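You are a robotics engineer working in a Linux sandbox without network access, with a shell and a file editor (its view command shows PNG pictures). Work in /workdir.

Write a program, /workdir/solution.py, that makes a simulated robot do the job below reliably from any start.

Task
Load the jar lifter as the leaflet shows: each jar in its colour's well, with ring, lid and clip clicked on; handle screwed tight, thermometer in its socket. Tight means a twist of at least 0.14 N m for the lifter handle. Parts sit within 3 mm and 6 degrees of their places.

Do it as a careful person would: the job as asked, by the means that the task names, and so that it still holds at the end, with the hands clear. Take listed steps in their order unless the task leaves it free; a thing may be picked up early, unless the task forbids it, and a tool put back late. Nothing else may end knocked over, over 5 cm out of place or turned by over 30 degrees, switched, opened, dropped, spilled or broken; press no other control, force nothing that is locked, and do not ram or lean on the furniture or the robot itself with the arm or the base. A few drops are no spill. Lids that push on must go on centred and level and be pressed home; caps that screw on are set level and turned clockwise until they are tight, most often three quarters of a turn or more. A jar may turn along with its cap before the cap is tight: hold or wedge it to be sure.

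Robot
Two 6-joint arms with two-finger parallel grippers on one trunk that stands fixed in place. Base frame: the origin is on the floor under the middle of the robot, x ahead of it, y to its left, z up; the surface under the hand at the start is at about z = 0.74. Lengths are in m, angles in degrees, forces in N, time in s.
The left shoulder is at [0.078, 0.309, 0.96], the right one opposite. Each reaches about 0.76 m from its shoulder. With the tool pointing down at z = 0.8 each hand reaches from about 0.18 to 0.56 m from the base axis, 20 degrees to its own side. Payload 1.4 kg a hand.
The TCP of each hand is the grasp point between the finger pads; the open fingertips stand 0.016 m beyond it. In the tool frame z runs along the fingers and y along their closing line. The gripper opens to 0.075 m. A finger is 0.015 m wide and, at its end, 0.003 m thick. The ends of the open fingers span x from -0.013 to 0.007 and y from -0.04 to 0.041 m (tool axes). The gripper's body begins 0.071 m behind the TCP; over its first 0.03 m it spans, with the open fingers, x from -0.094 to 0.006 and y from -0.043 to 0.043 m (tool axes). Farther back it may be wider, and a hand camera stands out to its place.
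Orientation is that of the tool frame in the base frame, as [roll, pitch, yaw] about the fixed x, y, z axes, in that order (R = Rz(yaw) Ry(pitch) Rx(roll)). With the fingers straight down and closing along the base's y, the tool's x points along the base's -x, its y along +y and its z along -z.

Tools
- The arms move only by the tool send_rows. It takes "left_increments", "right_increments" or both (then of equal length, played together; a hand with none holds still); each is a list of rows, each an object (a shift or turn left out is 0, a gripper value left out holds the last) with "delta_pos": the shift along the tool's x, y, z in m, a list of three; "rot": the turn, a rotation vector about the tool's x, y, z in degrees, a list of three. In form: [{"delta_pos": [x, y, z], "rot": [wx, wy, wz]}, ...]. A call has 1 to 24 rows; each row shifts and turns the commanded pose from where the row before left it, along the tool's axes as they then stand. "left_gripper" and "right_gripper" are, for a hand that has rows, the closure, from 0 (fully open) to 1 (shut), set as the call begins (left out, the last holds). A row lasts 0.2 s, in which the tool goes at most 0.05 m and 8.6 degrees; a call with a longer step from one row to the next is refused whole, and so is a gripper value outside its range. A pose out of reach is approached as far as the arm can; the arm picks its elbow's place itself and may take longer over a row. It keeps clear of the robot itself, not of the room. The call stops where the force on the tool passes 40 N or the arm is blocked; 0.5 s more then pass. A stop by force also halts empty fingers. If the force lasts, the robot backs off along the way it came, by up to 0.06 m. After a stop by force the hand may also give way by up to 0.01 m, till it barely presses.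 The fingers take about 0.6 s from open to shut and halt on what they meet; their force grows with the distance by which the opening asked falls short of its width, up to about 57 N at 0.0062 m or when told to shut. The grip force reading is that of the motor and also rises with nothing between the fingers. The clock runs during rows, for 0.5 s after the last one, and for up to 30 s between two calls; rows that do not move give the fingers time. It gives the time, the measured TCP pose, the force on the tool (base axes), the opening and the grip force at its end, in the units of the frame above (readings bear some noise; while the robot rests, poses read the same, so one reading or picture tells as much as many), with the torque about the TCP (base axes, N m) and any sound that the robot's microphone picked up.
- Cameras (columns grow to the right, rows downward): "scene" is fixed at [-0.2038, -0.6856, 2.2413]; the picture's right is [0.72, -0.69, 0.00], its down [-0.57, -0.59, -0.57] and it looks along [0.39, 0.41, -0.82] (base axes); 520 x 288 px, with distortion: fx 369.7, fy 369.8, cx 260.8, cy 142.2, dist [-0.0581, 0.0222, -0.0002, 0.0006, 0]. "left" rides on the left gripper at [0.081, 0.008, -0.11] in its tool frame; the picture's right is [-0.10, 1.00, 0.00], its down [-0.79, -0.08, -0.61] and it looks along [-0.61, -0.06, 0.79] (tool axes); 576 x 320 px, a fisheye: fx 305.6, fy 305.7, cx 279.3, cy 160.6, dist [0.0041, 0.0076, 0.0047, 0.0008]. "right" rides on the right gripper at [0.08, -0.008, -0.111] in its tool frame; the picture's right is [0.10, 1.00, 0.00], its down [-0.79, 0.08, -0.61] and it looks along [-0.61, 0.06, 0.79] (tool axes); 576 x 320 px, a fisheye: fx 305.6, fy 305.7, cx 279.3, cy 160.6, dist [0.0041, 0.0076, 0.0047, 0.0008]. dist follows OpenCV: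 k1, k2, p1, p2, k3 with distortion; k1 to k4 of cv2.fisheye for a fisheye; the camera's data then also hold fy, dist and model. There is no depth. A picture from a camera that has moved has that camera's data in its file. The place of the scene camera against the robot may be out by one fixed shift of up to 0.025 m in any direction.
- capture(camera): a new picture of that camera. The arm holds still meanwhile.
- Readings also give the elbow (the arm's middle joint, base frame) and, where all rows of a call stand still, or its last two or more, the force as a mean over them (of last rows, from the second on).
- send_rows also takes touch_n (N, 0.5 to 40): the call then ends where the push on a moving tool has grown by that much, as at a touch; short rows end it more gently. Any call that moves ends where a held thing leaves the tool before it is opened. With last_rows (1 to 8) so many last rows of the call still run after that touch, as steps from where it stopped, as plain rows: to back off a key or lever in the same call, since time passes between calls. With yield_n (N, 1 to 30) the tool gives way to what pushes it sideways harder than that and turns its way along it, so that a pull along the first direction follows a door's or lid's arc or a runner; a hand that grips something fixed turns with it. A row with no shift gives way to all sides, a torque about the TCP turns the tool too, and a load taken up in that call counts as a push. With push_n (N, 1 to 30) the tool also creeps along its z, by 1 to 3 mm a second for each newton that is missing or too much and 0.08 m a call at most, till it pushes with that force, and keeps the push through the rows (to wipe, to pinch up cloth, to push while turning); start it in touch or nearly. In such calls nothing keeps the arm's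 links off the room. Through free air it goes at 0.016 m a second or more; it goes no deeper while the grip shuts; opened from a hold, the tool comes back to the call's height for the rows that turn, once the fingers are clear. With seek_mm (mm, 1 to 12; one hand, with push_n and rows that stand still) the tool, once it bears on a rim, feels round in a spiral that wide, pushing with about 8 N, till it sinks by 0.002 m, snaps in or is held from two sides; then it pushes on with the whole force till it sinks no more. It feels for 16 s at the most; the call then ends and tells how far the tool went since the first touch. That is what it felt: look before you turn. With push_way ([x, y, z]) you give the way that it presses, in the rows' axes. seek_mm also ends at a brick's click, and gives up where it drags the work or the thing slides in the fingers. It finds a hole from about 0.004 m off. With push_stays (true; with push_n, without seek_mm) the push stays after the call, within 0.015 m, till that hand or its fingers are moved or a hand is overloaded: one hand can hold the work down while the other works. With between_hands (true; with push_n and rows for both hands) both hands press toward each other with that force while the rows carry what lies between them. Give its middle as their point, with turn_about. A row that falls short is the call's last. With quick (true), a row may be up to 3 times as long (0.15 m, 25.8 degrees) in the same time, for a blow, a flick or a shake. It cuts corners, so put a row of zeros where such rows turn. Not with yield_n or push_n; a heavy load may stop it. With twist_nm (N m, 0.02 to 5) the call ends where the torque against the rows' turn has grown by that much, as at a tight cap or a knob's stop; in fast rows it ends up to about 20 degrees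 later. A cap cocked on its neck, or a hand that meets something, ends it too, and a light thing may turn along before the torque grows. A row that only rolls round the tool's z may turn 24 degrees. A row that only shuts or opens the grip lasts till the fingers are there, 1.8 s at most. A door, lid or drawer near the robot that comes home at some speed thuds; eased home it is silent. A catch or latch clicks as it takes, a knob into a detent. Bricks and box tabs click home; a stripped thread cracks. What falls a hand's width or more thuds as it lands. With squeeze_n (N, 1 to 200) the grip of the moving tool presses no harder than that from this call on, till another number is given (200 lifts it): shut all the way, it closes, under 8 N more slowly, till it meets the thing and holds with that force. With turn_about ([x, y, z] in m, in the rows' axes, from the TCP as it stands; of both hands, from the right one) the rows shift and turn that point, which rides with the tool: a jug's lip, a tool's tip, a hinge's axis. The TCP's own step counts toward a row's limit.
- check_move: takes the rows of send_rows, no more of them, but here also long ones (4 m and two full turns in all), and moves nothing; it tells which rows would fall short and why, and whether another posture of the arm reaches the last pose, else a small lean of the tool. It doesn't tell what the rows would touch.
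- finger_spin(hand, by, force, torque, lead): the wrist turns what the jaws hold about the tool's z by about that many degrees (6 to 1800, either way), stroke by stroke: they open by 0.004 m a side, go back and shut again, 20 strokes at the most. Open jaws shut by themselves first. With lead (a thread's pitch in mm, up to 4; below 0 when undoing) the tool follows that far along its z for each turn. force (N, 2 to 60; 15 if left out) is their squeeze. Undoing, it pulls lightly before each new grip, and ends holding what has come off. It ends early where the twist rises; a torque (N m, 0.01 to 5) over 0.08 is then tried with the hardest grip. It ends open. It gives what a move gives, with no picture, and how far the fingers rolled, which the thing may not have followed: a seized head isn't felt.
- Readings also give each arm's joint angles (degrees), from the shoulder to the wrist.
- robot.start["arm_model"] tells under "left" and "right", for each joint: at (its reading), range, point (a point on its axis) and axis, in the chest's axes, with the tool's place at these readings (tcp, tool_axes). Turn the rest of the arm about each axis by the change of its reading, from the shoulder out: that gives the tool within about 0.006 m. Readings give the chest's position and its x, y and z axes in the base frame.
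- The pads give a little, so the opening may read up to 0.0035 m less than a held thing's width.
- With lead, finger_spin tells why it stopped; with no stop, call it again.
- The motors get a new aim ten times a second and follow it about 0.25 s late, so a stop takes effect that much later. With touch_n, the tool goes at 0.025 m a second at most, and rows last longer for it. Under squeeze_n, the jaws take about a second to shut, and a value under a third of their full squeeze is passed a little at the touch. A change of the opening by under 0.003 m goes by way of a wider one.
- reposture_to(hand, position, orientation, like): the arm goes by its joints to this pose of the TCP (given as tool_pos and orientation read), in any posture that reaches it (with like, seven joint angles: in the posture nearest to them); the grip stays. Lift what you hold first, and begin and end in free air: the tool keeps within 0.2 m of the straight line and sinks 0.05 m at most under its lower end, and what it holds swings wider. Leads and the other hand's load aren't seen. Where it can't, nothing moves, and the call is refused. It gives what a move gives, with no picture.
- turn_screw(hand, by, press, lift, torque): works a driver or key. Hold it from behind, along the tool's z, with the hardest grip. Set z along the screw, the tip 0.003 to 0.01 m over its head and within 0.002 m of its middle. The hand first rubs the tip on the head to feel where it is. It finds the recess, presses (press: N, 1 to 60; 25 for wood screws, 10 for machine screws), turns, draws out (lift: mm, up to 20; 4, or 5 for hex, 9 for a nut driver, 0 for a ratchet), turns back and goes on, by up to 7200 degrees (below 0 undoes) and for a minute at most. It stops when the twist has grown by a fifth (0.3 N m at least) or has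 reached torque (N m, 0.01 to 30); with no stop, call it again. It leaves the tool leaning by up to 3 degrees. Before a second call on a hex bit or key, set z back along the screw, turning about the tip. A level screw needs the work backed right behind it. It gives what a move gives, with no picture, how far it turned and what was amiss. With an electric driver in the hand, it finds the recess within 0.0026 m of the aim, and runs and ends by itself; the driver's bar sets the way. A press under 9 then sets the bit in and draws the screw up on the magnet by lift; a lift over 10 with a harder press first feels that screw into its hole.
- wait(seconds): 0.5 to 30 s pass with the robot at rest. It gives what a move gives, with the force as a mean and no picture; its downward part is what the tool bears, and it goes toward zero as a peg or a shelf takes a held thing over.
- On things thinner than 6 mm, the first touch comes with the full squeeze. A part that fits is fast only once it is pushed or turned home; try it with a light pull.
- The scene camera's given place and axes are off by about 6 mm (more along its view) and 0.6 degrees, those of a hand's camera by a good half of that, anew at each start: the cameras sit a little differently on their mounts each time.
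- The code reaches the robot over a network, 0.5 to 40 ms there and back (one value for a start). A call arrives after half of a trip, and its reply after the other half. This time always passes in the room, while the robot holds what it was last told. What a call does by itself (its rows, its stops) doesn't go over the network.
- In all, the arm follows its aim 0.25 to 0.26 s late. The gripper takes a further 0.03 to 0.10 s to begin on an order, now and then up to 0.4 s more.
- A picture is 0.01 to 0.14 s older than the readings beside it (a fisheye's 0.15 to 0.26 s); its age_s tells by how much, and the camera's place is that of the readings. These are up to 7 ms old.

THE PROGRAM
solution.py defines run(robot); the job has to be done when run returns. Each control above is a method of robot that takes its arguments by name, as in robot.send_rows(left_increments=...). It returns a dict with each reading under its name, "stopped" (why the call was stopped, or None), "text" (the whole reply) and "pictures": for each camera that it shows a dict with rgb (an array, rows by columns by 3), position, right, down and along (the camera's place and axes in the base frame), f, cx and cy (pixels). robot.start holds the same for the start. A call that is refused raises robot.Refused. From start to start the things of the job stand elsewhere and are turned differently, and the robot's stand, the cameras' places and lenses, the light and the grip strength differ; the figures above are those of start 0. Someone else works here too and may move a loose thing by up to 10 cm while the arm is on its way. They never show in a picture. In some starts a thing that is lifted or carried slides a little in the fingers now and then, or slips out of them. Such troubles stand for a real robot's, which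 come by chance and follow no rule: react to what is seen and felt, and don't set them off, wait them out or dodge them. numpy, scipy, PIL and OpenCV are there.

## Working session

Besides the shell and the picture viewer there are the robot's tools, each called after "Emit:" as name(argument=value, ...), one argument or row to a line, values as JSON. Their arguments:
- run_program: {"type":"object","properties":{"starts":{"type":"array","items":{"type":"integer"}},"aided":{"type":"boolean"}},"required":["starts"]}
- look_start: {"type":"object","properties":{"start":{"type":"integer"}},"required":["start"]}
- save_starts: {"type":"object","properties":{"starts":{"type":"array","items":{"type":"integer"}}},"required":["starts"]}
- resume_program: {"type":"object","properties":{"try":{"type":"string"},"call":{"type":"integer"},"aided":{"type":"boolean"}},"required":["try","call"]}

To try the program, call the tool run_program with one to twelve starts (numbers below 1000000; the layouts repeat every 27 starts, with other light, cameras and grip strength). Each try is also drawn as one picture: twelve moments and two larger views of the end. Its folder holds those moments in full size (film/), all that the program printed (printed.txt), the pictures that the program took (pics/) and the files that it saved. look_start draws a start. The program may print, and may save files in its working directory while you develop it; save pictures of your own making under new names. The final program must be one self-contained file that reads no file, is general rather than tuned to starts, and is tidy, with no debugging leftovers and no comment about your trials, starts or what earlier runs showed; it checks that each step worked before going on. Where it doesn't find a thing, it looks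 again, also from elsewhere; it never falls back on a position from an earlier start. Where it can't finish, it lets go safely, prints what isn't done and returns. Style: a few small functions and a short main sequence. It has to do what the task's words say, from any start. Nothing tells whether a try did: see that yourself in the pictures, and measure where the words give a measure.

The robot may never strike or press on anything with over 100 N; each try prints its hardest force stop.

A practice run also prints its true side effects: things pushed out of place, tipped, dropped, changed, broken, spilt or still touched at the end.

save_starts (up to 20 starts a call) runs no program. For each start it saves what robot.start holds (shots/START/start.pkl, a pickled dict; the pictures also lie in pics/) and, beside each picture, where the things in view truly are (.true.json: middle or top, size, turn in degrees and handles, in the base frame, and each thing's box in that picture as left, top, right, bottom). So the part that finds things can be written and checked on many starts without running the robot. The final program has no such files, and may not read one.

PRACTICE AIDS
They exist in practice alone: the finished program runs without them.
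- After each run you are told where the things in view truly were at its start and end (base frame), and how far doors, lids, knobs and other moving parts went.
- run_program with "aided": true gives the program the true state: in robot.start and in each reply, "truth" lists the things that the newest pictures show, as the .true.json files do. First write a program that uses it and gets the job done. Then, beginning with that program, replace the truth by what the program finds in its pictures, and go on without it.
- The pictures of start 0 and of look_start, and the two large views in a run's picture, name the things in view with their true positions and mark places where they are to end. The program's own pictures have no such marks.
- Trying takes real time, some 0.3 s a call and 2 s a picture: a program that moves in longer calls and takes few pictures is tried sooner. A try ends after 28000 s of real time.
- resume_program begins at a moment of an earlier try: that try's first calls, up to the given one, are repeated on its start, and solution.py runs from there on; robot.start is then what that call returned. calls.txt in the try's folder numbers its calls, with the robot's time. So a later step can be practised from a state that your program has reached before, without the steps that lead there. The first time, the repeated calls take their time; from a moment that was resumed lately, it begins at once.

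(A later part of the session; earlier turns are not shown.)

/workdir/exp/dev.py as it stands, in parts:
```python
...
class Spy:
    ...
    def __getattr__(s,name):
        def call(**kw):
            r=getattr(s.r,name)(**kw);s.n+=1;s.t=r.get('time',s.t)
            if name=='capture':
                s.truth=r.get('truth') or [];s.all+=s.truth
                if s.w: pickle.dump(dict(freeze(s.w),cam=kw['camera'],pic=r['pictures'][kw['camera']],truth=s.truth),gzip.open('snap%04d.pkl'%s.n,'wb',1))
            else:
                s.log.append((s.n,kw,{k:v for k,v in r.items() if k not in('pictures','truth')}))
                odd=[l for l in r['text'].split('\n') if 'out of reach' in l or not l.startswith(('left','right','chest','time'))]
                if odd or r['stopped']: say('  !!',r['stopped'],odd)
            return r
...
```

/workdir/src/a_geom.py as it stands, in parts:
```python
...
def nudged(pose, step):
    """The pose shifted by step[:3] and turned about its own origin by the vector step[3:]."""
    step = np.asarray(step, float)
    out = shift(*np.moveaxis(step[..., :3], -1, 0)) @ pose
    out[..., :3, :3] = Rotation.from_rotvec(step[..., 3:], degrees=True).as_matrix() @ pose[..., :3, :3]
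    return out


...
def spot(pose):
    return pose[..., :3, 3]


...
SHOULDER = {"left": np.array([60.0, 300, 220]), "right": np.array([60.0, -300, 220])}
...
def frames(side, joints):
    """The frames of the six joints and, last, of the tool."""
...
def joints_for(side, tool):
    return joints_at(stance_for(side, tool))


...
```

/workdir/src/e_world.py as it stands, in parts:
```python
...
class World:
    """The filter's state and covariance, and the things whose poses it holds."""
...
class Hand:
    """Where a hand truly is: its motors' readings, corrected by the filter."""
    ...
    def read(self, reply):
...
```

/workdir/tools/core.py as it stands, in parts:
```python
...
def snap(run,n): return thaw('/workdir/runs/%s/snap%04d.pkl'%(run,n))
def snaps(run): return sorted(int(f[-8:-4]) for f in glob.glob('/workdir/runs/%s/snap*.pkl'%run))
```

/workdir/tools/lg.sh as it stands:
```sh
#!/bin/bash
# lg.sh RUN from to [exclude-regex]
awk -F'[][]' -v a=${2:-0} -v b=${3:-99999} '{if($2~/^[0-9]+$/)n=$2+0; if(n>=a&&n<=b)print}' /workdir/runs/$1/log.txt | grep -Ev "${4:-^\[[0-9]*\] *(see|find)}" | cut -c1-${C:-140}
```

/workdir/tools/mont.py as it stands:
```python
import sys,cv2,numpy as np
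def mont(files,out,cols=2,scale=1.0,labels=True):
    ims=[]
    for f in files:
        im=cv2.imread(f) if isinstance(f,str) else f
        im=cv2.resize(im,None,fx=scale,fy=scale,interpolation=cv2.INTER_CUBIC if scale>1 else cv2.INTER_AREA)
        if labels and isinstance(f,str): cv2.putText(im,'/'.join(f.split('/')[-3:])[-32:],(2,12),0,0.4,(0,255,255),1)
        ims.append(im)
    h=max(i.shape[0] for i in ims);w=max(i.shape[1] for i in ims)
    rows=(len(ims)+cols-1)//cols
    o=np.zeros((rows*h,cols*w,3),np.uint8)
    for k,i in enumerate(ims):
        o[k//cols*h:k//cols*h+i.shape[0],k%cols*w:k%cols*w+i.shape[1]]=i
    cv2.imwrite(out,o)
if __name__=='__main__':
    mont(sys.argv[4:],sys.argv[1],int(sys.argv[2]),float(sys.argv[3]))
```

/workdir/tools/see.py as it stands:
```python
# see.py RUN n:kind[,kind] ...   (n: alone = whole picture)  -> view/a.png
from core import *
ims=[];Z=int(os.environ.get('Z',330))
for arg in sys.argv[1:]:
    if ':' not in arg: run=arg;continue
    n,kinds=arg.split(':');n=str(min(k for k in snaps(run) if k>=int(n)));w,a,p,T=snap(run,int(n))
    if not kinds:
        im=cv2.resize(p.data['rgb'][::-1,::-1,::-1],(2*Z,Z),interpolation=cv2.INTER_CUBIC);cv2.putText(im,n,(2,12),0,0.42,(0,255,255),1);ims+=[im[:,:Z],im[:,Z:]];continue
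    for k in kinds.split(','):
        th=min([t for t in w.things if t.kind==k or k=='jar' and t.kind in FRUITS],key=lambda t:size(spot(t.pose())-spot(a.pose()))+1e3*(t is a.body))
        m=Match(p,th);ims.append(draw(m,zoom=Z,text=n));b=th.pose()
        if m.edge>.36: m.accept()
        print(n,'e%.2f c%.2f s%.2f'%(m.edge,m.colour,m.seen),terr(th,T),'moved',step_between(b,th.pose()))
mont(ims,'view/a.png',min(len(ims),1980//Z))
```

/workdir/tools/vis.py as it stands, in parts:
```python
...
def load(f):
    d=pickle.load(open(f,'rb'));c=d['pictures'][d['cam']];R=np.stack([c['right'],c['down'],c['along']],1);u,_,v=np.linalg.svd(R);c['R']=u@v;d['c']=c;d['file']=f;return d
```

```bash
cd /workdir && tools/lg.sh 019_start25 100 155 'find' | cut -c1-135; tools/lg.sh 019_start25 480 600 'see |find|HOVER|DOWN seen' | head -24; cat > tools/tr.py <<'E'
exec(open('/workdir/tools/core.py').read())
run,name=sys.argv[1:3];last=None
for n in snaps(run):
    for t in pickle.load(gzip.open('/workdir/runs/%s/snap%04d.pkl'%(run,n)))['truth']:
        if name in t['name']:
            s='%d %d %d y%.0f t%s'%(*(np.array(t['centre'])*1000-[0,0,740]).round(),t['yaw'],t['tilt'])
            if s!=last: print('[%d]'%n,s,end=' | ')
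            last=s
print()
E
python3 tools/tr.py 019_start25 'lifter handle'; python3 tools/tr.py 019_start8 'lifter handle';python3 tools/tr.py 019_start8 'jar lifter'
```

```text
[100]  see L handle T m0.65 c0.62 s0.76 z0.6 [-0.0 0.0 -0.1 0.0 -0.0] err[-16.8 -2.2 -0.1] at[280 24 12] t86/85.5 y156
[103]  see L handle T m0.79 c0.69 s0.58 z0.8 [0.9 -0.2 -1.4 0.5 0.1] err[-16.5 -1.0 -0.9] at[278 25 55] t86/84.8 y157
[107]  see L handle T m0.63 c0.31 s0.58 z1.4 [-1.7 2.6 0.1 0.6 0.4] err[-16.5 -0.4 -0.3] at[462 -4 118] t1/1.1 y39
[107] > observe R [449.2 -7.2 35.2] (lifter handle)
[112]  see R lifter T m0.82 c0.72 s0.95 z0.5 [-0.0 -0.0 -0.0 -0.0 -0.0] err[-15.8 -2.2 0.0] at[465 -5 21] t0/0.0 y93
[112]  see R handle T m0.76 c0.65 s0.79 z1.6 [-0.1 -1.1 -1.1 -0.2 -0.1] err[-16.7 -2.3 0.6] at[462 -3 116] t2/0.9 y39
[115]  see R lifter T m0.88 c0.78 s0.83 z1.6 [-0.2 0.1 0.0 0.0 0.0] err[-16.0 -2.0 0.0] at[465 -5 21] t0/0.0 y93
[115]  see R handle T m0.65 c0.08 s0.58 z1.4 [-0.6 1.0 -0.1 0.5 0.3] err[-17.2 -1.8 0.5] at[462 -3 116] t2/1.4 y39
[122]  see L handle T m0.55 c0.29 s0.58 z0.4 [-0.0 0.0 0.0 -0.0 -0.0] err[-16.7 -0.5 -0.6] at[467 -8 114] t1/0.8 y39
[123]  see R lifter T m0.73 c0.76 s0.82 z2.1 [-0.0 -0.0 0.0 -0.0 0.0] err[-16.1 -2.0 0.0] at[465 -5 21] t0/0.0 y93
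[123]  see R handle T m0.68 c0.15 s0.68 z2.5 [-0.0 -1.5 0.3 -0.1 -0.1] err[-16.8 -1.9 -0.3] at[467 -8 114] t1/0.8 y39
[123] HOVER 6 [1.9 -2.1 15.5 0.7 -0.5 -1.1]
[128]  see L handle T m0.59 c0.33 s0.58 z0.3 [-0.0 0.0 0.0 -0.0 -0.0] err[-16.5 -1.6 -0.0] at[467 -7 114] t1/0.4 y39
[129]  see R lifter T m0.58 c0.77 s0.82 z1.4 [-0.0 -0.0 -0.0 -0.0 0.0] err[-16.1 -2.0 0.0] at[465 -5 21] t0/0.0 y93
[129]  see R handle T m0.64 c0.17 s0.68 z2.5 [-0.6 -0.9 -0.1 -0.0 0.0] err[-17.1 -2.4 -0.1] at[467 -7 114] t1/0.4 y39
[129] HOVER 4 [0.8 -2.0 15.7 0.4 0.1 -0.5]
[136]  see L handle T m0.54 c0.31 s0.58 z0.3 [-0.0 0.0 0.0 -0.0 -0.0] err[-17.4 -3.4 -0.2] at[468 -5 114] t0/0.3 y39
[137]  see R lifter T m0.50 c0.74 s0.82 z0.4 [-0.0 -0.0 0.0 -0.0 -0.0] err[-16.1 -2.0 0.0] at[465 -5 21] t0/0.0 y93
[137]  see R handle T m0.67 c0.19 s0.68 z1.9 [-0.7 -0.7 -0.2 0.0 0.0] err[-18.0 -4.1 -0.4] at[468 -5 114] t0/0.3 y39
[137] HOVER 6 [0.8 -1.9 15.4 0.2 0.2 -0.5]
[141]  see L handle T m0.51 c0.27 s0.58 z0.3 [-0.0 0.0 0.0 -0.0 -0.0] err[-17.5 -3.6 -0.4] at[468 -5 114] t1/0.3 y39
[142]  see R lifter T m0.52 c0.74 s0.82 z0.3 [-0.0 -0.0 0.0 -0.0 -0.0] err[-16.1 -1.9 0.0] at[465 -5 21] t0/0.0 y93
[142]  see R handle T m0.62 c0.16 s0.68 z1.8 [-0.4 -0.6 -0.2 -0.0 0.0] err[-17.9 -4.1 -0.6] at[468 -5 114] t1/0.3 y39
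[142] HOVER 3 [1.0 -1.9 15.2 0.3 0.1 -0.5]
[149]  see L handle T m0.53 c0.28 s0.58 z0.3 [-0.0 0.0 0.0 -0.0 -0.0] err[-17.9 -3.7 -0.5] at[468 -5 114] t0/0.3 y39
[150]  see R lifter T m0.49 c0.72 s0.81 z0.2 [-0.0 -0.0 0.0 -0.0 0.0] err[-16.1 -1.9 0.0] at[465 -5 21] t0/0.0 y93
[150]  see R handle T m0.52 c0.17 s0.69 z1.6 [0.0 -0.4 0.0 -0.0 -0.0] err[-17.8 -4.1 -0.5] at[468 -5 114] t0/0.3 y39
[150] HOVER 6 [1.0 -1.9 15.3 0.2 0.2 -0.5]
[151] DOWN [0.0 0.0] [-0.1 -0.7 8.8 0.6 0.7 -0.5] [-1.9 1.2 1.2] [10.0 8.0 3.0]
[152]  see R lifter T m0.49 c0.71 s0.80 z0.2 [0.0 0.0 0.0 -0.0 0.0] err[-16.1 -1.9 0.0] at[465 -5 21] t0/0.0 y93
[152]  see R handle T m0.62 c0.18 s0.70 z2.6 [-0.4 -0.3 -0.8 0.0 0.1] err[-18.6 -3.7 -1.8] at[468 -5 108] t1/1.0 y39
[152] DOWN seen [-0.5 -1.0 8.0 0.6 0.8 -0.5]
[480] STROKE [7, 4, 6, 3, 2] [-2.7 0.2 -0.1] 8.90
[483] UP 8.26
[493] STROKE [7, 4, 0, 1, 6] [-1.9 -0.4 0.2] 11.60
[496] UP 8.27
[506] STROKE [3, 2, 11, 7, 3] [-2.5 0.4 0.2] 10.70
[509] UP 8.28
[514] direct <L w38 lean-140 cinf> 0.32
[514] > pick thermometer <R w6 lean-70 c3.2>
[520] SETBACK pick the thermometer is not where it was
[525] > survey 
[553] direct <L w38 lean-140 cinf> 0.32
[553] > pick thermometer <R w6 lean91 c3.4>
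[567] SETBACK pick the fingers missed the thermometer
[572] > survey 
[600] direct <L w38 lean-140 cinf> 0.32
[600] cpu 125.47
[6] 563 -355 12 y25 t86 | [79] 556 -356 44 y25 t87 | [82] 286 24 51 y155 t87 | [88] 280 24 12 y156 t86 | [103] 278 25 55 y157 t86 | [107] 462 -4 118 y39 t1 | [109] 462 -4 117 y39 t1 | [112] 462 -3 116 y39 t2 | [122] 467 -8 114 y39 t1 | [128] 467 -7 114 y39 t1 | [136] 468 -5 114 y39 t0 | [141] 468 -5 114 y39 t1 | [149] 468 -5 114 y39 t0 | [152] 468 -5 108 y39 t1 | [160] 468 -4 113 y40 t0 | [168] 468 -5 114 y39 t1 | [176] 468 -4 115 y39 t1 | [180] 470 -3 115 y39 t1 | [183] 469 -2 108 y39 t1 | [187] 470 -4 108 y-5 t2 | [189] 474 -4 118 y-5 t2 | [197] 468 -5 113 y-2 t2 | [205] 469 -6 113 y-2 t1 | [213] 471 -5 114 y-2 t1 | [221] 470 -4 113 y-2 t1 | [229] 470 -4 112 y-2 t1 | [232] 469 -4 108 y-3 t1 | [240] 472 -2 114 y-2 t1 | [248] 472 -2 117 y-1 t1 | [256] 471 -2 111 y-1 t2 | [257] 471 -2 112 y-1 t2 | [264] 471 -2 113 y-1 t1 | [272] 470 -2 112 y-2 t1 | [275] 470 -2 108 y-2 t2 | [283] 469 -3 114 y-1 t1 | [291] 469 -2 113 y-1 t1 | [299] 467 -1 112 y-1 t2 | [307] 469 -3 111 y-1 t2 | [315] 469 -3 113 y-1 t1 | [318] 469 -3 108 y-1 t2 | [322] 465 -5 103 y-5 t0 | [324] 465 -4 103 y-5 t0 | [332] 465 -4 103 y39 t0 | [344] 465 -4 103 y-35 t0 | [357] 465 -4 103 y-109 t0 | [369] 465 -4 103 y177 t0 | [381] 465 -4 102 y102 t0 | [394] 465 -4 102 y30 t0 | [406] 465 -4 102 y-45 t0 | [419] 465 -4 102 y-120 t0 | [432] 465 -4 102 y166 t0 | [444] 465 -4 101 y91 t0 | [458] 465 -4 101 y15 t0 | [470] 465 -4 101 y-58 t0 | [483] 465 -4 101 y-132 t0 | [496] 465 -4 101 y152 t0 | [509] 465 -4 100 y78 t0 | 
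[6] 637 29 19 y179 t93 | [78] 635 32 49 y180 t92 | [81] 370 273 48 y-155 t85 | [87] 372 276 12 y-154 t86 | [100] 373 277 55 y-155 t85 | [105] 456 -97 116 y69 t1 | [107] 456 -98 116 y69 t1 | [111] 455 -98 115 y69 t1 | [114] 455 -98 113 y69 t1 | [121] 462 -101 113 y68 t1 | [129] 461 -100 113 y68 t1 | [132] 461 -101 113 y68 t0 | [135] 461 -100 113 y68 t0 | [138] 460 -100 107 y68 t1 | [146] 459 -101 113 y69 t0 | [152] 461 -100 113 y68 t1 | [160] 462 -101 114 y68 t0 | [168] 461 -101 114 y68 t0 | [175] 460 -100 107 y68 t1 | [179] 463 -99 108 y25 t1 | [181] 463 -99 115 y25 t1 | [189] 462 -99 112 y26 t0 | [197] 461 -99 113 y26 t1 | [205] 462 -100 113 y27 t1 | [213] 462 -99 112 y28 t1 | [221] 461 -100 112 y27 t0 | [224] 461 -100 108 y26 t1 | [232] 463 -99 114 y28 t1 | [240] 463 -97 112 y30 t2 | [248] 463 -99 112 y30 t1 | [256] 463 -99 112 y29 t1 | [264] 463 -99 112 y30 t1 | [267] 463 -99 108 y30 t2 | [275] 462 -100 112 y31 t2 | [283] 461 -100 114 y31 t2 | [291] 461 -99 113 y32 t2 | [299] 461 -100 113 y32 t2 | [307] 460 -101 113 y32 t2 | [310] 461 -101 108 y32 t3 | [314] 460 -102 108 y25 t1 | [316] 460 -102 113 y25 t1 | [324] 461 -100 112 y26 t0 | [332] 461 -99 111 y28 t1 | [340] 462 -99 111 y28 t1 | [348] 461 -100 112 y28 t1 | [349] 461 -100 113 y28 t1 | [356] 461 -100 112 y28 t1 | [359] 460 -101 104 y28 t1 | [367] 461 -99 113 y31 t1 | [383] 462 -100 114 y30 t1 | [391] 461 -100 114 y31 t1 | [399] 463 -100 114 y32 t1 | [402] 462 -100 108 y32 t2 | [410] 459 -103 111 y32 t2 | [411] 459 -103 112 y32 t2 | [418] 461 -102 113 y34 t2 | [426] 461 -103 112 y32 t2 | [434] 460 -103 112 y33 t2 | [442] 461 -104 114 y33 t2 | [445] 459 -103 108 y33 t2 | [449] 459 -99 104 y25 t1 | [451] 460 -94 103 y26 t0 | [459] 460 -94 103 y69 t0 | [472] 460 -94 103 y-6 t0 | [485] 460 -94 103 y-81 t0 | [497] 460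 -94 103 y-154 t0 | [510] 460 -94 102 y131 t0 | [522] 460 -94 102 y55 t0 | [535] 460 -94 102 y-18 t0 | [550] 460 -94 102 y-93 t0 | [563] 460 -94 102 y-169 t0 | [576] 460 -94 101 y118 t0 | [588] 460 -94 101 y43 t0 | [599] 460 -94 101 y-33 t0 | [610] 460 -94 101 y-104 t0 | [621] 460 -94 101 y-179 t0 | [632] 460 -94 100 y105 t0 | 
[6] 460 -100 21 y-90 t0 | [359] 460 -100 22 y-90 t1 | [367] 460 -100 21 y-90 t0 | [449] 460 -100 22 y-90 t1 | [451] 460 -94 21 y-86 t0 | [522] 460 -94 21 y-87 t0 | 
```

```bash
cd /workdir; cat > /tmp/a.py <<'E'
exec(open('/workdir/tools/core.py').read())
np.set_printoptions(precision=2,suppress=True)
L=pickle.load(open('/workdir/runs/019_start25/log.pkl','rb'));j0=None
for n,kw,r in L:
    if 113<=n<152 or n in(200,300):
        w=World();A=[Hand(w,s) for s in SHOULDER]
        for a in A:a.read(r)
        J=np.array([a.joints for a in A])
        if n<=114: j0=J
        if n<131 or n>147: print(n,r['time'],J[0]-j0[0],J[1]-j0[1])
E
python3 /tmp/a.py
```

```text
113 306.3 [0.00 0.00 0.00 0.00 0.00 0.00] [0.00 0.00 0.00 0.00 0.00 0.00]
114 307.0 [0.00 0.00 0.00 0.00 0.00 0.00] [0.00 0.00 0.00 0.00 0.00 0.00]
116 308.7 [-0.14  0.72  0.03 -2.07  0.12  0.24] [ 0.01  0.03 -0.07  0.04  0.00 -0.01]
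117 309.9 [-0.19  0.63  0.16 -1.99  0.09  0.21] [ 0.02  0.07 -0.17  0.10 -0.00  0.08]
118 311.0 [-0.34  0.67  0.02 -1.90 -0.02 -0.76] [ 0.02  0.06 -0.20  0.14 -0.00  0.08]
119 312.1 [-0.80  0.68  0.04 -1.94  0.03 -0.72] [ 0.04  0.00 -0.10  0.02 -0.06  0.06]
120 313.2 [-0.51  0.72  0.06 -1.96 -0.06 -0.73] [ 0.02 -0.04 -0.05 -0.05  0.01  0.07]
121 314.4 [-0.22  0.69  0.08 -1.93 -0.12 -0.79] [ 0.02 -0.04 -0.07 -0.03  0.01  0.07]
124 316.4 [ 0.00  0.69  0.04 -1.84 -0.14  0.06] [ 0.04 -0.01 -0.15  0.02  0.01  0.05]
125 317.5 [-0.10  0.71 -0.02 -1.82 -0.10 -0.06] [ 0.04 -0.01 -0.16  0.04  0.01  0.05]
126 318.6 [-0.15  0.73 -0.05 -1.80 -0.15 -0.35] [ 0.05  0.01 -0.23  0.08  0.01  0.05]
127 319.7 [ 0.02  0.69  0.00 -1.81 -0.13 -0.01] [ 0.02  0.04 -0.31  0.14  0.01  0.08]
130 321.8 [-0.07  0.70  0.01 -1.82 -0.20 -0.71] [ 0.02 -0.09 -0.16 -0.03  0.03  0.07]
148 339.5 [ 0.22  0.69  0.07 -1.90 -0.36 -0.00] [ 0.08 -0.22 -0.26  0.06  0.04  0.01]
151 342.5 [ 0.23  1.54  0.09 -2.08 -0.33 -0.03] [ 0.08 -0.20 -0.35  0.12  0.04 -0.00]
200 396.8 [  5.78  22.46 -39.06  47.49 -25.58 -50.93] [ 0.15 -0.52 -0.49  0.16  0.09 -0.08]
```

```bash
cd /workdir && cat > tools/aims.py <<'E'
exec(open('/workdir/tools/core.py').read())
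def series(run,side):
    L=pickle.load(open('/workdir/runs/%s/log.pkl'%run,'rb'));h=Hand(World(),side);cmd=None;out=[];prev=None
    S={n:pickle.load(gzip.open('/workdir/runs/%s/snap%04d.pkl'%(run,n)))['arms'][side=='right']['aim'] for n in snaps(run)[:1]};n0=min(S);cmd=frames(side,S[n0])[6]
    for n,kw,r in L:
        h.read(r)
        if n>n0 and side+'_increments' in kw:
            a0=joints_for(side,cmd)
            for row in kw[side+'_increments']: cmd=cmd@nudged(np.eye(4),np.r_[np.array(row['delta_pos'])*1000,row['rot']])
            out.append((n,len(kw[side+'_increments']),prev,a0,joints_for(side,cmd),h.joints))
            if h.halted: cmd=frames(side,h.joints)[6]
        prev=h.joints
    return out
if __name__=='__main__':
    np.set_printoptions(precision=2,suppress=True)
    for run,side in (('019_start25','left'),('019_start8','right'),('019_start8','left'),('018_start24','right'),('019_start6','right')):
        D=[d for d in series(run,side) if d[1]==3];Q0,A0,A,Q=(np.array([d[i] for d in D]) for i in (2,3,4,5));print(run,side,len(D))
        if len(D)<10: continue
        for j in range(6):
            u=A[:,j]-Q0[:,j];v=Q[:,j]-Q0[:,j];s='  j%d'%(j+1)
            off=np.median(A[:,j]-Q[:,j]);u=u-off
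            for lo,hi in ((-3,-1.1),(-1.1,-.8),(-.8,-.55),(-.55,-.3),(-.3,.3),(.3,.55),(.55,.8),(.8,1.1),(1.1,3)):
                k=(u>lo)&(u<=hi);s+=' | %5.2f>%5.2f±%.2f'%(u[k].mean(),v[k].mean(),v[k].std() if hi-lo<1 else (v-u)[k].std()) if k.sum()>2 else ' |'+' '*17
            if len(D)>100: print(s)
E
python3 tools/aims.py
```

```text
019_start25 left 192
  j1 | -1.57>-0.75±0.07 |                  | -0.64>-0.14±0.20 | -0.45>-0.11±0.18 |  0.04>-0.00±0.08 |  0.46> 0.24±0.08 |  0.65> 0.30±0.10 |                  |                 
  j2 | -1.52>-0.39±0.17 | -0.91>-0.09±0.05 | -0.62>-0.08±0.21 | -0.40> 0.00±0.07 |  0.03> 0.02±0.09 |  0.38> 0.07±0.13 |  0.63> 0.03±0.04 |  0.98> 0.15±0.13 |  1.48> 0.64±0.26
  j3 |                  |                  | -0.57>-0.06±0.12 | -0.35>-0.16±0.13 | -0.04>-0.01±0.19 |  0.45>-0.05±0.29 |  0.63>-0.10±0.30 |  0.91> 0.30±0.35 |  1.60> 0.38±0.35
  j4 |                  |                  |                  | -0.38>-0.08±0.19 |  0.02> 0.02±0.24 |  0.41> 0.08±0.27 |  0.61> 0.30±0.18 |  0.88> 0.37±0.23 |                 
  j5 |                  |                  |                  |                  | -0.02>-0.02±0.12 |                  |  0.71>-0.03±0.11 |  0.94> 0.05±0.04 |  1.58> 0.38±0.14
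  j6 | -1.40>-0.86±0.21 | -0.93>-0.44±0.20 | -0.68>-0.28±0.18 | -0.42>-0.08±0.15 |  0.02> 0.02±0.11 |  0.43> 0.20±0.18 |  0.68> 0.54±0.18 |  0.91> 0.68±0.16 |  1.95> 1.44±0.12
019_start8 right 160
  j1 |                  | -0.89>-0.42±0.06 | -0.64>-0.28±0.08 | -0.45>-0.23±0.10 | -0.02> 0.01±0.12 |  0.45> 0.22±0.11 |  0.65> 0.36±0.11 |                  |                 
  j2 | -1.75>-0.96±0.15 | -0.96>-0.20±0.15 |                  |                  |  0.00>-0.00±0.05 |                  |                  |  0.93> 0.26±0.18 |  1.24> 0.47±0.19
  j3 |                  |                  |                  |                  | -0.01>-0.00±0.09 |                  |                  |                  |                 
  j4 |                  |                  |                  | -0.32>-0.23±0.13 | -0.01> 0.00±0.16 |  0.47> 0.05±0.14 |                  |                  |                 
  j5 |                  |                  |                  | -0.43>-0.21±0.24 |  0.00>-0.00±0.06 |                  |                  |                  |                 
  j6 | -1.21>-1.00±0.22 | -0.94>-0.62±0.36 | -0.66>-0.38±0.16 | -0.41>-0.22±0.14 | -0.01>-0.01±0.13 |  0.45> 0.20±0.21 |  0.68> 0.40±0.21 |  0.92> 0.53±0.26 |  1.59> 1.16±0.26
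019_start8 left 279
  j1 | -1.21>-0.63±0.09 |                  |                  | -0.39>-0.12±0.12 |  0.01> 0.01±0.06 |  0.41> 0.15±0.12 |                  |                  |                 
  j2 | -1.57>-0.40±0.29 | -0.97>-0.09±0.03 | -0.69>-0.05±0.08 | -0.40>-0.01±0.06 | -0.01>-0.00±0.07 |  0.51>-0.05±0.06 |  0.67> 0.04±0.15 |  0.89> 0.03±0.13 |  2.02> 0.66±0.24
  j3 | -2.57>-1.51±0.22 | -0.86>-0.10±0.32 | -0.69>-0.12±0.36 | -0.41>-0.07±0.18 |  0.02> 0.00±0.15 |  0.42> 0.05±0.22 |  0.61> 0.14±0.02 |                  |                 
  j4 |                  |                  |                  | -0.37>-0.10±0.16 | -0.04>-0.00±0.18 |  0.38> 0.22±0.17 |                  |  0.95> 0.03±0.14 |  1.39> 0.24±0.39
  j5 |                  |                  | -0.70>-0.30±0.22 | -0.42>-0.26±0.20 | -0.04> 0.00±0.07 |  0.43> 0.16±0.12 |  0.65> 0.37±0.17 |  0.94> 0.47±0.12 |  1.48> 0.87±0.30
  j6 | -1.48>-0.94±0.20 | -0.92>-0.41±0.21 | -0.68>-0.28±0.14 | -0.44>-0.12±0.12 |  0.02> 0.04±0.11 |  0.43> 0.15±0.14 |  0.68> 0.44±0.21 |  0.93> 0.70±0.15 |  1.75> 1.39±0.18
018_start24 right 19
019_start6 right 32
```

```bash
cd /workdir; tools/lg.sh 019_start10 64 150 'find|see . (lid|ring|board|block|thermo)' | head -30; echo; tools/lg.sh 019_start25 514 568 'find (ring|board|lid|clip|.*jar|lifter)' | head -20;  python3 tools/tr.py 019_start25 'thermo'; python3 tools/tr.py 019_start10 'handle'
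```

```text
[67] direct <L w32 lean-126 cinf> 0.11
[67] > pick handle <R w14 lean-56 c1.7>
[71]  see R handle T m0.72 c0.61 s1.00 z2.6 [0.7 0.3 0.7 0.5 -0.5] err[-9.4 -6.2 -1.5] at[695 -142 12] t86/85.7 y0
[73]  see R handle T m0.56 c0.53 s0.89 z5.3 [1.0 -0.0 -0.4 -0.1 -0.3] err[-9.5 -5.9 -0.8] at[695 -142 12] t86/85.6 y0
[80]  see R handle F m0.39 c0.35 s0.80 z3.2 [0.0 0.0 0.0 0.0 0.0] err[6.4 1.0 -0.7] at[679 -149 12] t86/85.6 y16
[82]  !! stopped in row 11 (right hand): the force on the tool passed its limit at 40 N (the readings are from after the stop); the commande
[82] SETBACK pick the right arm was stopped: stopped in row 11 (right hand): the force on the tool passed its limit at 40 N (the readings ar
[83]  !! None ['stops so far: 1, the hardest at 40 N']
[84]  !! None ['stops so far: 1, the hardest at 40 N']
[85]  !! None ['stops so far: 1, the hardest at 40 N']
[86]  !! None ['stops so far: 1, the hardest at 40 N']
[87]  !! None ['stops so far: 1, the hardest at 40 N']
[87] > survey 
[88]  !! None ['stops so far: 1, the hardest at 40 N']
[89]  !! None ['stops so far: 1, the hardest at 40 N']
[91]  !! None ['stops so far: 1, the hardest at 40 N']
[93]  !! None ['stops so far: 1, the hardest at 40 N']
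[94]  !! None ['stops so far: 1, the hardest at 40 N']
[96]  !! None ['stops so far: 1, the hardest at 40 N']
[98]  !! None ['stops so far: 1, the hardest at 40 N']
[100]  !! None ['stops so far: 1, the hardest at 40 N']
[101]  !! None ['stops so far: 1, the hardest at 40 N']
[102]  !! None ['stops so far: 1, the hardest at 40 N']
[103]  !! None ['stops so far: 1, the hardest at 40 N']
[105]  !! None ['stops so far: 1, the hardest at 40 N']
[107]  !! None ['stops so far: 1, the hardest at 40 N']
[108]  !! None ['stops so far: 1, the hardest at 40 N']
[110]  !! None ['stops so far: 1, the hardest at 40 N']
[112]  !! None ['stops so far: 1, the hardest at 40 N']
[114]  !! None ['stops so far: 1, the hardest at 40 N']

[514] direct <L w38 lean-140 cinf> 0.32
[514] > pick thermometer <R w6 lean-70 c3.2>
[518]  see R thermometer T m0.70 c0.78 s0.93 z2.1 [-0.6 0.8 1.2 0.2 3.8] err[-15.3 -2.7 1.5] at[770 -250 12] t82/83.7 y3
[518]  see R block T m0.70 c0.05 s0.49 z0.9 [-0.1 0.1 0.0 0.0 -0.0] err[-16.0 -3.1 -0.0] at[675 -200 19] t0/0.0 y-90
[518]  see R lid0 T m0.68 c0.17 s1.00 z1.6 [-0.0 -0.1 0.0 -0.0 -0.0] err[-16.3 -3.1 0.5] at[580 -288 7] t0/0.0 y-167
[520]  see R thermometer F m0.32 c0.25 s0.74 z2.6 [0.0 0.0 0.0 0.0 0.0] err[-14.8 -2.9 1.4] at[770 -250 12] t82/83.6 y3
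[520] find thermometer T 0.66 err[4.7 3.9 3.2] at[770 -250 12] t82/80.5 y3
[520] SETBACK pick the thermometer is not where it was
[525] > survey 
[553] find block T 0.76 err[-16.2 -3.5 -0.0] at[675 -200 19] t0/0.0 y-90
[553] find thermometer T 0.67 err[-11.0 -5.2 -1.9] at[770 -250 12] t82/80.4 y3
[553] direct <L w38 lean-140 cinf> 0.32
[553] > pick thermometer <R w6 lean91 c3.4>
[557]  see R thermometer T m0.71 c0.79 s0.67 z2.0 [-3.4 0.3 1.3 0.8 -0.3] err[-12.6 -5.0 -1.4] at[770 -250 12] t82/81.2 y3
[557]  see R block T m0.79 c0.45 s0.49 z1.1 [0.1 0.4 -0.0 0.0 -0.0] err[-16.3 -3.0 -0.0] at[675 -200 19] t0/0.0 y-90
[557]  see R lid0 T m0.81 c0.75 s0.36 z0.3 [0.1 0.2 -0.0 -0.0 -0.0] err[-17.2 -2.8 0.5] at[580 -288 7] t0/0.0 y-167
[559]  see R thermometer T m0.75 c0.69 s0.52 z1.9 [-0.4 -0.2 0.2 0.3 -0.2] err[-12.7 -5.4 -1.1] at[770 -250 12] t82/81.4 y3
[559]  see R block T m0.70 c0.38 s0.38 z4.6 [0.5 0.1 0.0 0.0 -0.0] err[-15.9 -2.8 -0.0] at[675 -200 19] t0/0.0 y-90
[566]  see R thermometer T m0.52 c0.41 s0.53 z4.1 [0.2 0.0 0.1 0.2 2.5] err[-17.1 -4.6 -1.7] at[775 -251 12] t82/81.6 y-1
[567] SETBACK pick the fingers missed the thermometer
[6] 770 -250 12 y3 t82 | [566] 775 -251 12 y-1 t82 | [575] 864 -157 12 y96 t82 | 
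[5] 695 -142 12 y0 t86 | [80] 679 -149 12 y16 t86 | [90] 232 -522 241 y-107 t53 | [92] 232 -521 241 y-107 t53 | [97] 232 -521 240 y-107 t53 | [99] 231 -521 240 y-107 t53 | [104] 448 -51 195 y-49 t61 | [106] 294 -124 239 y-28 t54 | [109] 268 -366 236 y-63 t55 | [111] 445 -459 218 y-79 t57 | [113] 515 -239 207 y-57 t64 | [118] 227 -515 245 y-108 t55 | [123] 226 -515 245 y-108 t55 | [132] 439 -51 202 y-52 t63 | [134] 321 -178 234 y-47 t52 | [136] 277 -384 244 y-92 t61 | [138] 450 -432 240 y-95 t63 | [140] 529 -288 217 y-54 t75 | [145] 229 -514 244 y-105 t55 | [147] 228 -514 243 y-105 t55 | [159] 456 -24 216 y-35 t68 | [161] 318 -172 236 y-35 t61 | [163] 265 -373 233 y-73 t53 | [165] 455 -492 230 y-95 t66 | [167] 556 -196 209 y-47 t74 | 
```

```bash
cd /workdir && sed -i "s/('left','right','chest','time')/('left','right','chest','time','stops so'))+0*len(())/; s/'stops so'))+0\*len(()))/'stops so'))/" exp/dev.py && grep -n "stops so" exp/dev.py | cut -c1-170; Z=300 python3 tools/see.py 019_start10 71: 73: 80: 019_start25 518: 520: 566: 520:thermometer 559:thermometer 566:thermometer 019_start10 73:handle 80:handle 80:block; cat > /tmp/a.py <<'E'
exec(open('/workdir/tools/aims.py').read().split("if __name__")[0])
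for run,a,b in (('019_start10',70,83),('019_start25',558,568)):
  L={n:r for n,_,r in pickle.load(open('/workdir/runs/%s/log.pkl'%run,'rb'))}
  for n,k,q0,a0,A,q in series(run,'right'):
    if a<=n<=b: print(n,k,q,A-q,spot(frames('right',q)[6]),L[n]['right_force'],L[n]['right_opening'])
E
python3 /tmp/a.py
```

```text
63:                odd=[l for l in r['text'].split('\n') if 'out of reach' in l or not l.startswith(('left','right','chest','time','stops so'))]
520 e0.34 c0.25 s0.74 err[-14.8  -2.9   1.4] at[ 770 -250   12] t82/83.6 y3 moved [0.0 0.0 0.0 0.0 0.0 0.0]
559 e0.76 c0.69 s0.52 err[-12.7  -5.4  -1.1] at[ 770 -250   12] t82/81.4 y3 moved [-0.4 -0.2  0.2  0.3 -0.2  0.6]
566 e0.54 c0.41 s0.53 err[-17.1  -4.6  -1.7] at[ 775 -251   12] t82/81.6 y-1 moved [ 0.2  0.0  0.1  0.2  2.5 -0.0]
73 e0.57 c0.53 s0.89 err[-9.5 -5.9 -0.8] at[ 695 -142   12] t86/85.6 y0 moved [ 1.0 -0.0 -0.4 -0.1 -0.3 -0.1]
80 e0.40 c0.35 s0.80 err[ 6.5  1.1 -0.9] at[ 679 -149   12] t86/85.6 y16 moved [-0.0  0.1 -0.2  0.0  0.3  0.0]
80 e0.49 c0.32 s0.32 err[-10.3  -8.2  -0.0] at[625 -98  19] t0/0.0 y-89 moved [ 0.1 -0.0 -0.0 -0.0  0.0 -0.0]
70 12 [  6.8  62.9 -43.8 -47.1  24.4  77.3] [ 0.2  1.2 -1.1  0.9  0.4  0.7] [ 663.9 -198.6   96.9] [-3.3, -0.9, 0.1] 0.023
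72 9 [  8.6  73.5 -53.3 -49.7  24.6  76.4] [ 0.1  1.8 -3.0  2.3  0.4 -0.1] [ 682.7 -175.4   50.2] [-4.4, -1.1, -0.7] 0.023
74 7 [  7.9  76.9 -59.1 -50.2  25.3  77.2] [-0.1  5.4 -7.7  6.1 -1.0 -0.2] [ 700.0 -178.8   51.8] [-15.7, -1.0, 7.0] 0.0226
75 3 [  7.9  79.5 -60.8 -48.1  25.7  76.7] [ 0.1  2.6 -1.3  2.4 -0.7 -0.6] [ 690.4 -178.6   30.3] [-4.4, -0.6, 8.5] 0.0228
76 3 [  8.0  78.8 -59.7 -48.5  25.6  76.6] [ 0.0  1.8 -3.0  2.7 -0.5 -0.6] [ 689.4 -178.3   31.4] [-10.6, -1.3, 3.1] 0.0228
77 3 [  7.4  78.7 -59.2 -48.8  27.0  77.2] [-0.1  2.6 -3.2  2.1  0.0  0.1] [ 689.5 -181.3   30.7] [-12.2, -1.1, 3.7] 0.0228
78 3 [  8.1  77.8 -57.5 -49.5  25.5  77.1] [ 0.5  2.3 -4.6  3.2 -1.8 -0.2] [ 687.6 -177.6   30.8] [-22.9, -4.1, 6.3] 0.0228
79 3 [  7.6  79.7 -60.6 -47.9  26.4  77.2] [-0.0  1.0  0.1  0.2 -0.3 -0.3] [ 688.8 -180.1   27.4] [-4.9, -0.9, 7.0] 0.023
81 7 [  7.6  79.7 -61.2 -48.3  26.6  77.1] [ 0.0  0.9  0.7  0.5 -0.5 -0.2] [ 692.3 -179.4   31.1] [0.4, -0.1, 2.3] 0.0127
82 12 [  7.6  76.2 -54.3 -52.5  27.0  78.3] [ -0.1   6.3 -19.1  16.6  -0.9  -1.1] [ 691.0 -178.3   34.9] [3.9, 0.3, -1.0] 0.0127
558 9 [  0.8  71.5 -38.7 -81.8  -7.2 -85.5] [-0.2  1.3 -1.0  0.6  0.4  0.6] [ 750.7 -267.7   58.7] [-3.9, 1.1, 0.3] 0.0151
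560 8 [  0.5  76.8 -44.8 -84.1  -5.8 -84.5] [-0.1  1.8 -1.4  0.6  0.0  0.4] [ 766.5 -266.9   49.0] [-3.1, -0.3, 1.7] 0.0151
561 3 [  1.3  76.9 -45.4 -83.5  -8.8 -85.8] [ 0.5  0.6 -0.3  1.9 -0.9 -0.1] [ 767.8 -265.4   49.4] [3.4, -0.4, 2.2] 0.0148
562 3 [  1.7  76.6 -45.3 -82.4 -10.2 -85.9] [ 0.5  0.9 -0.5  2.0 -0.1  0.2] [ 765.7 -264.8   48.7] [-0.8, -0.8, 1.2] 0.0148
563 3 [  1.7  76.9 -45.7 -82.2  -9.8 -86.1] [ 0.2  1.8 -0.2  1.2  0.6 -0.3] [ 765.8 -263.7   47.8] [1.0, 0.0, 2.1] 0.0148
564 3 [  1.1  77.1 -46.0 -82.3  -7.6 -85.7] [ 0.0  1.8 -0.0  1.4  0.8  0.3] [ 766.0 -264.8   47.6] [1.0, 0.6, 2.2] 0.0148
565 3 [  1.6  77.0 -46.1 -81.8  -9.1 -85.8] [ 0.5  1.1  0.0  2.2 -0.4  0.1] [ 765.7 -262.9   47.9] [-1.7, -0.9, 1.6] 0.0148
567 7 [  1.7  76.9 -45.4 -80.8  -9.0 -85.9] [ 0.5  1.2 -0.7  1.2 -0.4  0.2] [ 760.0 -262.3   40.0] [-3.0, 0.2, -0.2] 0.0
```

View /workdir/view/a.png

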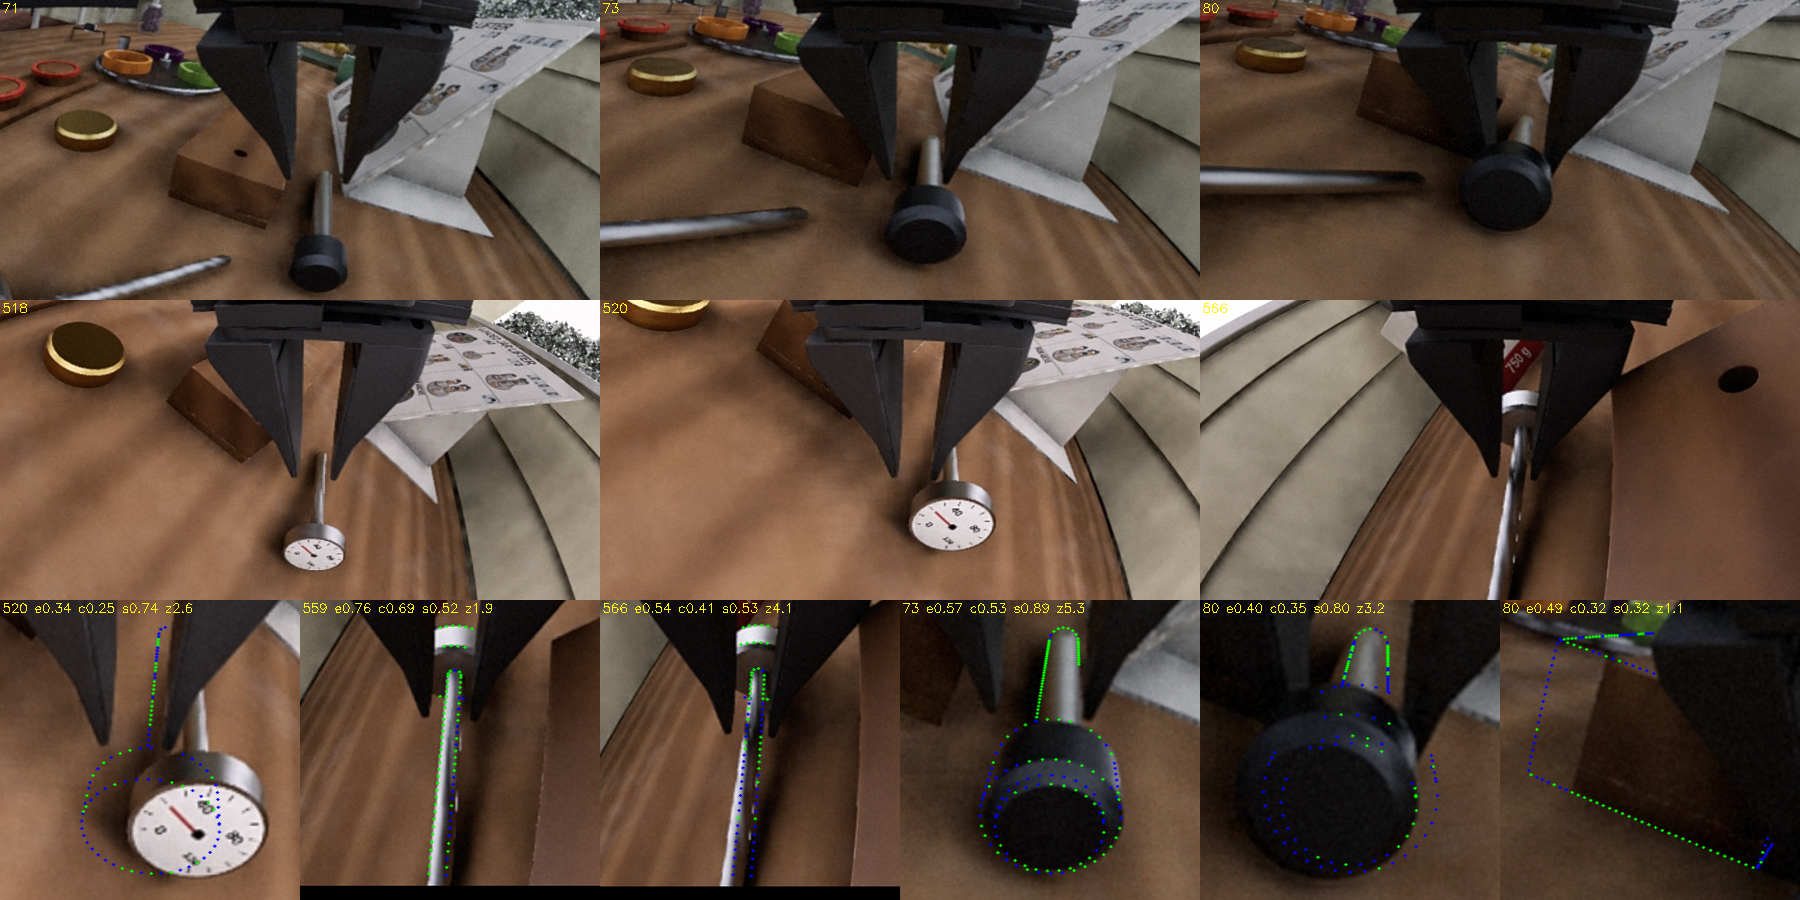

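```bash
cd /workdir && cat > /tmp/a.py <<'E'
exec(open('/workdir/tools/aims.py').read().split("if __name__")[0])
run='019_start25'
for n in (510,518,520,557,559,566):
    n=min(k for k in snaps(run) if k>=n);d=pickle.load(gzip.open('runs/%s/snap%04d.pkl'%(run,n)));a=d['arms'][d['cam']=='right']
    print(n,np.array(d['pic']['position'])*1000-[0,0,740]-spot(frames(a['side'],a['joints'])[6]@a['lens']),a['lash'],a['load'],d['pic'].get('age_s'))
L={n:r for n,_,r in pickle.load(open('/workdir/runs/%s/log.pkl'%run,'rb'))}
for n,k,q0,a0,A,q in series(run,'right'):
    if 516<=n<=521: print(n,k,L[n]['time'],q,A-q,spot(frames('right',q)[6]),L[n]['right_force'],L[n]['right_torque'])
E
python3 /tmp/a.py
```

```text
518 [0.5 0.1 0.2] [-0.1  0.0  0.0  0.1 -0.1 -0.0] [ 0.0 11.6  5.0  0.8 -0.1 -0.0] 0.198
518 [0.5 0.1 0.2] [-0.1  0.0  0.0  0.1 -0.1 -0.0] [ 0.0 11.6  5.0  0.8 -0.1 -0.0] 0.198
520 [ 0.4  0.4 -0.3] [-0.2  0.0  0.0  0.1 -0.1  0.0] [ 0.0 12.8  5.2  0.7 -0.1 -0.0] 0.201
557 [ 0.5  0.6 -0.4] [-0.2  0.0  0.0  0.1  0.1  0.0] [ 0.0 11.6  5.0  0.8  0.0  0.0] 0.212
559 [ 0.1  0.7 -0.0] [ 0.1  0.0  0.0  0.1 -0.1 -0.0] [ 0.0 12.6  5.1  0.8  0.0  0.0] 0.202
566 [-0.0  0.3 -0.2] [-0.2  0.0  0.0  0.1  0.1 -0.0] [ 0.0 12.9  5.2  0.8  0.0  0.0] 0.218
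516 24 955.7 [-17.4  38.4  -3.8 -68.6  -2.3  74.0] [ 0.4  1.1 -0.8 -0.7  0.3  0.6] [ 563.5 -509.5  133.1] [-1.4, -0.3, 0.5] [0.01, 0.05, -0.01]
517 12 958.8 [ -1.6  57.3 -21.0 -81.8  18.0  96.8] [ 0.1  1.3 -1.5  0.6  0.5  0.6] [ 714.2 -308.8   98.1] [-4.0, 0.1, 0.9] [0.01, 0.01, -0.07]
519 10 961.6 [  0.0  75.6 -51.0 -66.4  17.5  96.2] [ 0.3  1.8 -2.8  1.6 -0.1 -0.3] [ 750.8 -291.7   58.2] [-6.0, -0.2, -0.1] [0.02, -0.01, 0.02]
```

```bash
cd /workdir && Z=330 python3 tools/see.py 019_start25 518:thermometer,block 520:block 559:block 566:block 019_start10 73:block; cat > /tmp/a.py <<'E'
exec(open('/workdir/tools/core.py').read())
np.set_printoptions(precision=2)
for run,N in (('019_start25',(66,518,520,559,566)),('019_start10',(66,73,80))):
  for n in N:
    w,a,p,T=snap(run,min(k for k in snaps(run) if k>=n));a=w.arms[1];sd=np.sqrt(np.diag(w.cov))
    print(n,'off',w.state[a.offset],'sag',w.state[a.sag][1:5],'foot',w.state[a.foot][:5],'mount',w.state[a.mount][:3])
  print(sd[a.offset],sd[a.sag],sd[a.foot])
E
python3 /tmp/a.py
```

```text
518 e0.68 c0.78 s0.93 err[-15.3  -2.7   1.5] at[ 770 -250   12] t82/83.7 y3 moved [-0.6  0.8  1.2  0.2  3.8  0.3]
518 e0.86 c0.05 s0.49 err[-16.0  -3.1  -0.0] at[ 675 -200   19] t0/0.0 y-90 moved [-0.1  0.1  0.0  0.0 -0.0 -0.0]
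520 e0.21 c0.29 s0.18 err[-15.9  -3.0  -0.0] at[ 675 -200   19] t0/0.0 y-90 moved [0.0 0.0 0.0 0.0 0.0 0.0]
559 e0.80 c0.35 s0.37 err[-16.2  -2.8  -0.0] at[ 675 -200   19] t0/0.0 y-90 moved [ 0.2  0.2 -0.0  0.0 -0.0  0.0]
566 e0.85 c0.27 s0.29 err[-15.5  -2.5  -0.0] at[ 675 -200   19] t0/0.0 y-90 moved [ 0.4  0.3 -0.0  0.0 -0.0 -0.1]
73 e0.56 c0.05 s0.45 err[-10.8  -5.8  -0.0] at[ 625 -100   19] t0/0.0 y-90 moved [ 0.0  0.2 -0.0 -0.0  0.0  0.0]
66 off [-0.40  0.71  0.10  4.55  1.17  2.38] sag [-0.02  0.01 -0.14 -0.04] foot [ 6.12 -0.78 -3.18 -0.20 -0.19] mount [2.07 2.34 0.85]
518 off [-0.43  0.45 -0.09  4.62  1.39  2.33] sag [ 0.02  0.05  0.16 -0.05] foot [ 2.19 -0.39 -2.91 -0.47 -0.51] mount [2.28 2.36 0.94]
520 off [-0.46  0.47 -0.15  4.64  1.39  2.35] sag [0.02 0.05 0.17 0.00] foot [ 1.99 -0.29 -2.96 -0.46 -0.53] mount [2.27 2.32 0.93]
559 off [-0.44  0.37 -0.25  4.61  1.43  2.31] sag [0.03 0.08 0.21 0.05] foot [ 2.13 -0.59 -2.85 -0.48 -0.53] mount [2.26 2.36 0.94]
566 off [-0.45  0.78 -0.38  4.69  1.44  2.32] sag [0.01 0.06 0.23 0.08] foot [ 1.55 -0.72 -2.47 -0.47 -0.58] mount [2.29 2.36 0.94]
[0.19 0.32 0.55 0.16 0.05 0.09] [0.01 0.02 0.12 0.16 0.35 0.01] [1.46 1.57 0.95 0.06 0.10 0.01]
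66 off [-0.94  0.18  0.36  4.64  1.57  3.81] sag [ 0.02 -0.04  0.07 -0.05] foot [ 5.80 -0.94 -4.14 -0.15 -0.64] mount [1.40 3.77 1.21]
73 off [-0.96  0.31  0.16  4.53  1.53  3.78] sag [ 0.02  0.01  0.22 -0.08] foot [ 5.08 -0.78 -3.51 -0.16 -0.68] mount [1.44 3.71 1.29]
80 off [-0.93  0.58  0.05  4.43  1.47  3.73] sag [ 0.02  0.02  0.28 -0.07] foot [ 4.31 -1.00 -2.73 -0.07 -0.75] mount [1.45 3.70 1.32]
[0.25 0.37 0.58 0.21 0.08 0.12] [0.01 0.02 0.13 0.20 0.37 0.01] [2.23 1.73 1.22 0.12 0.14 0.01]
```

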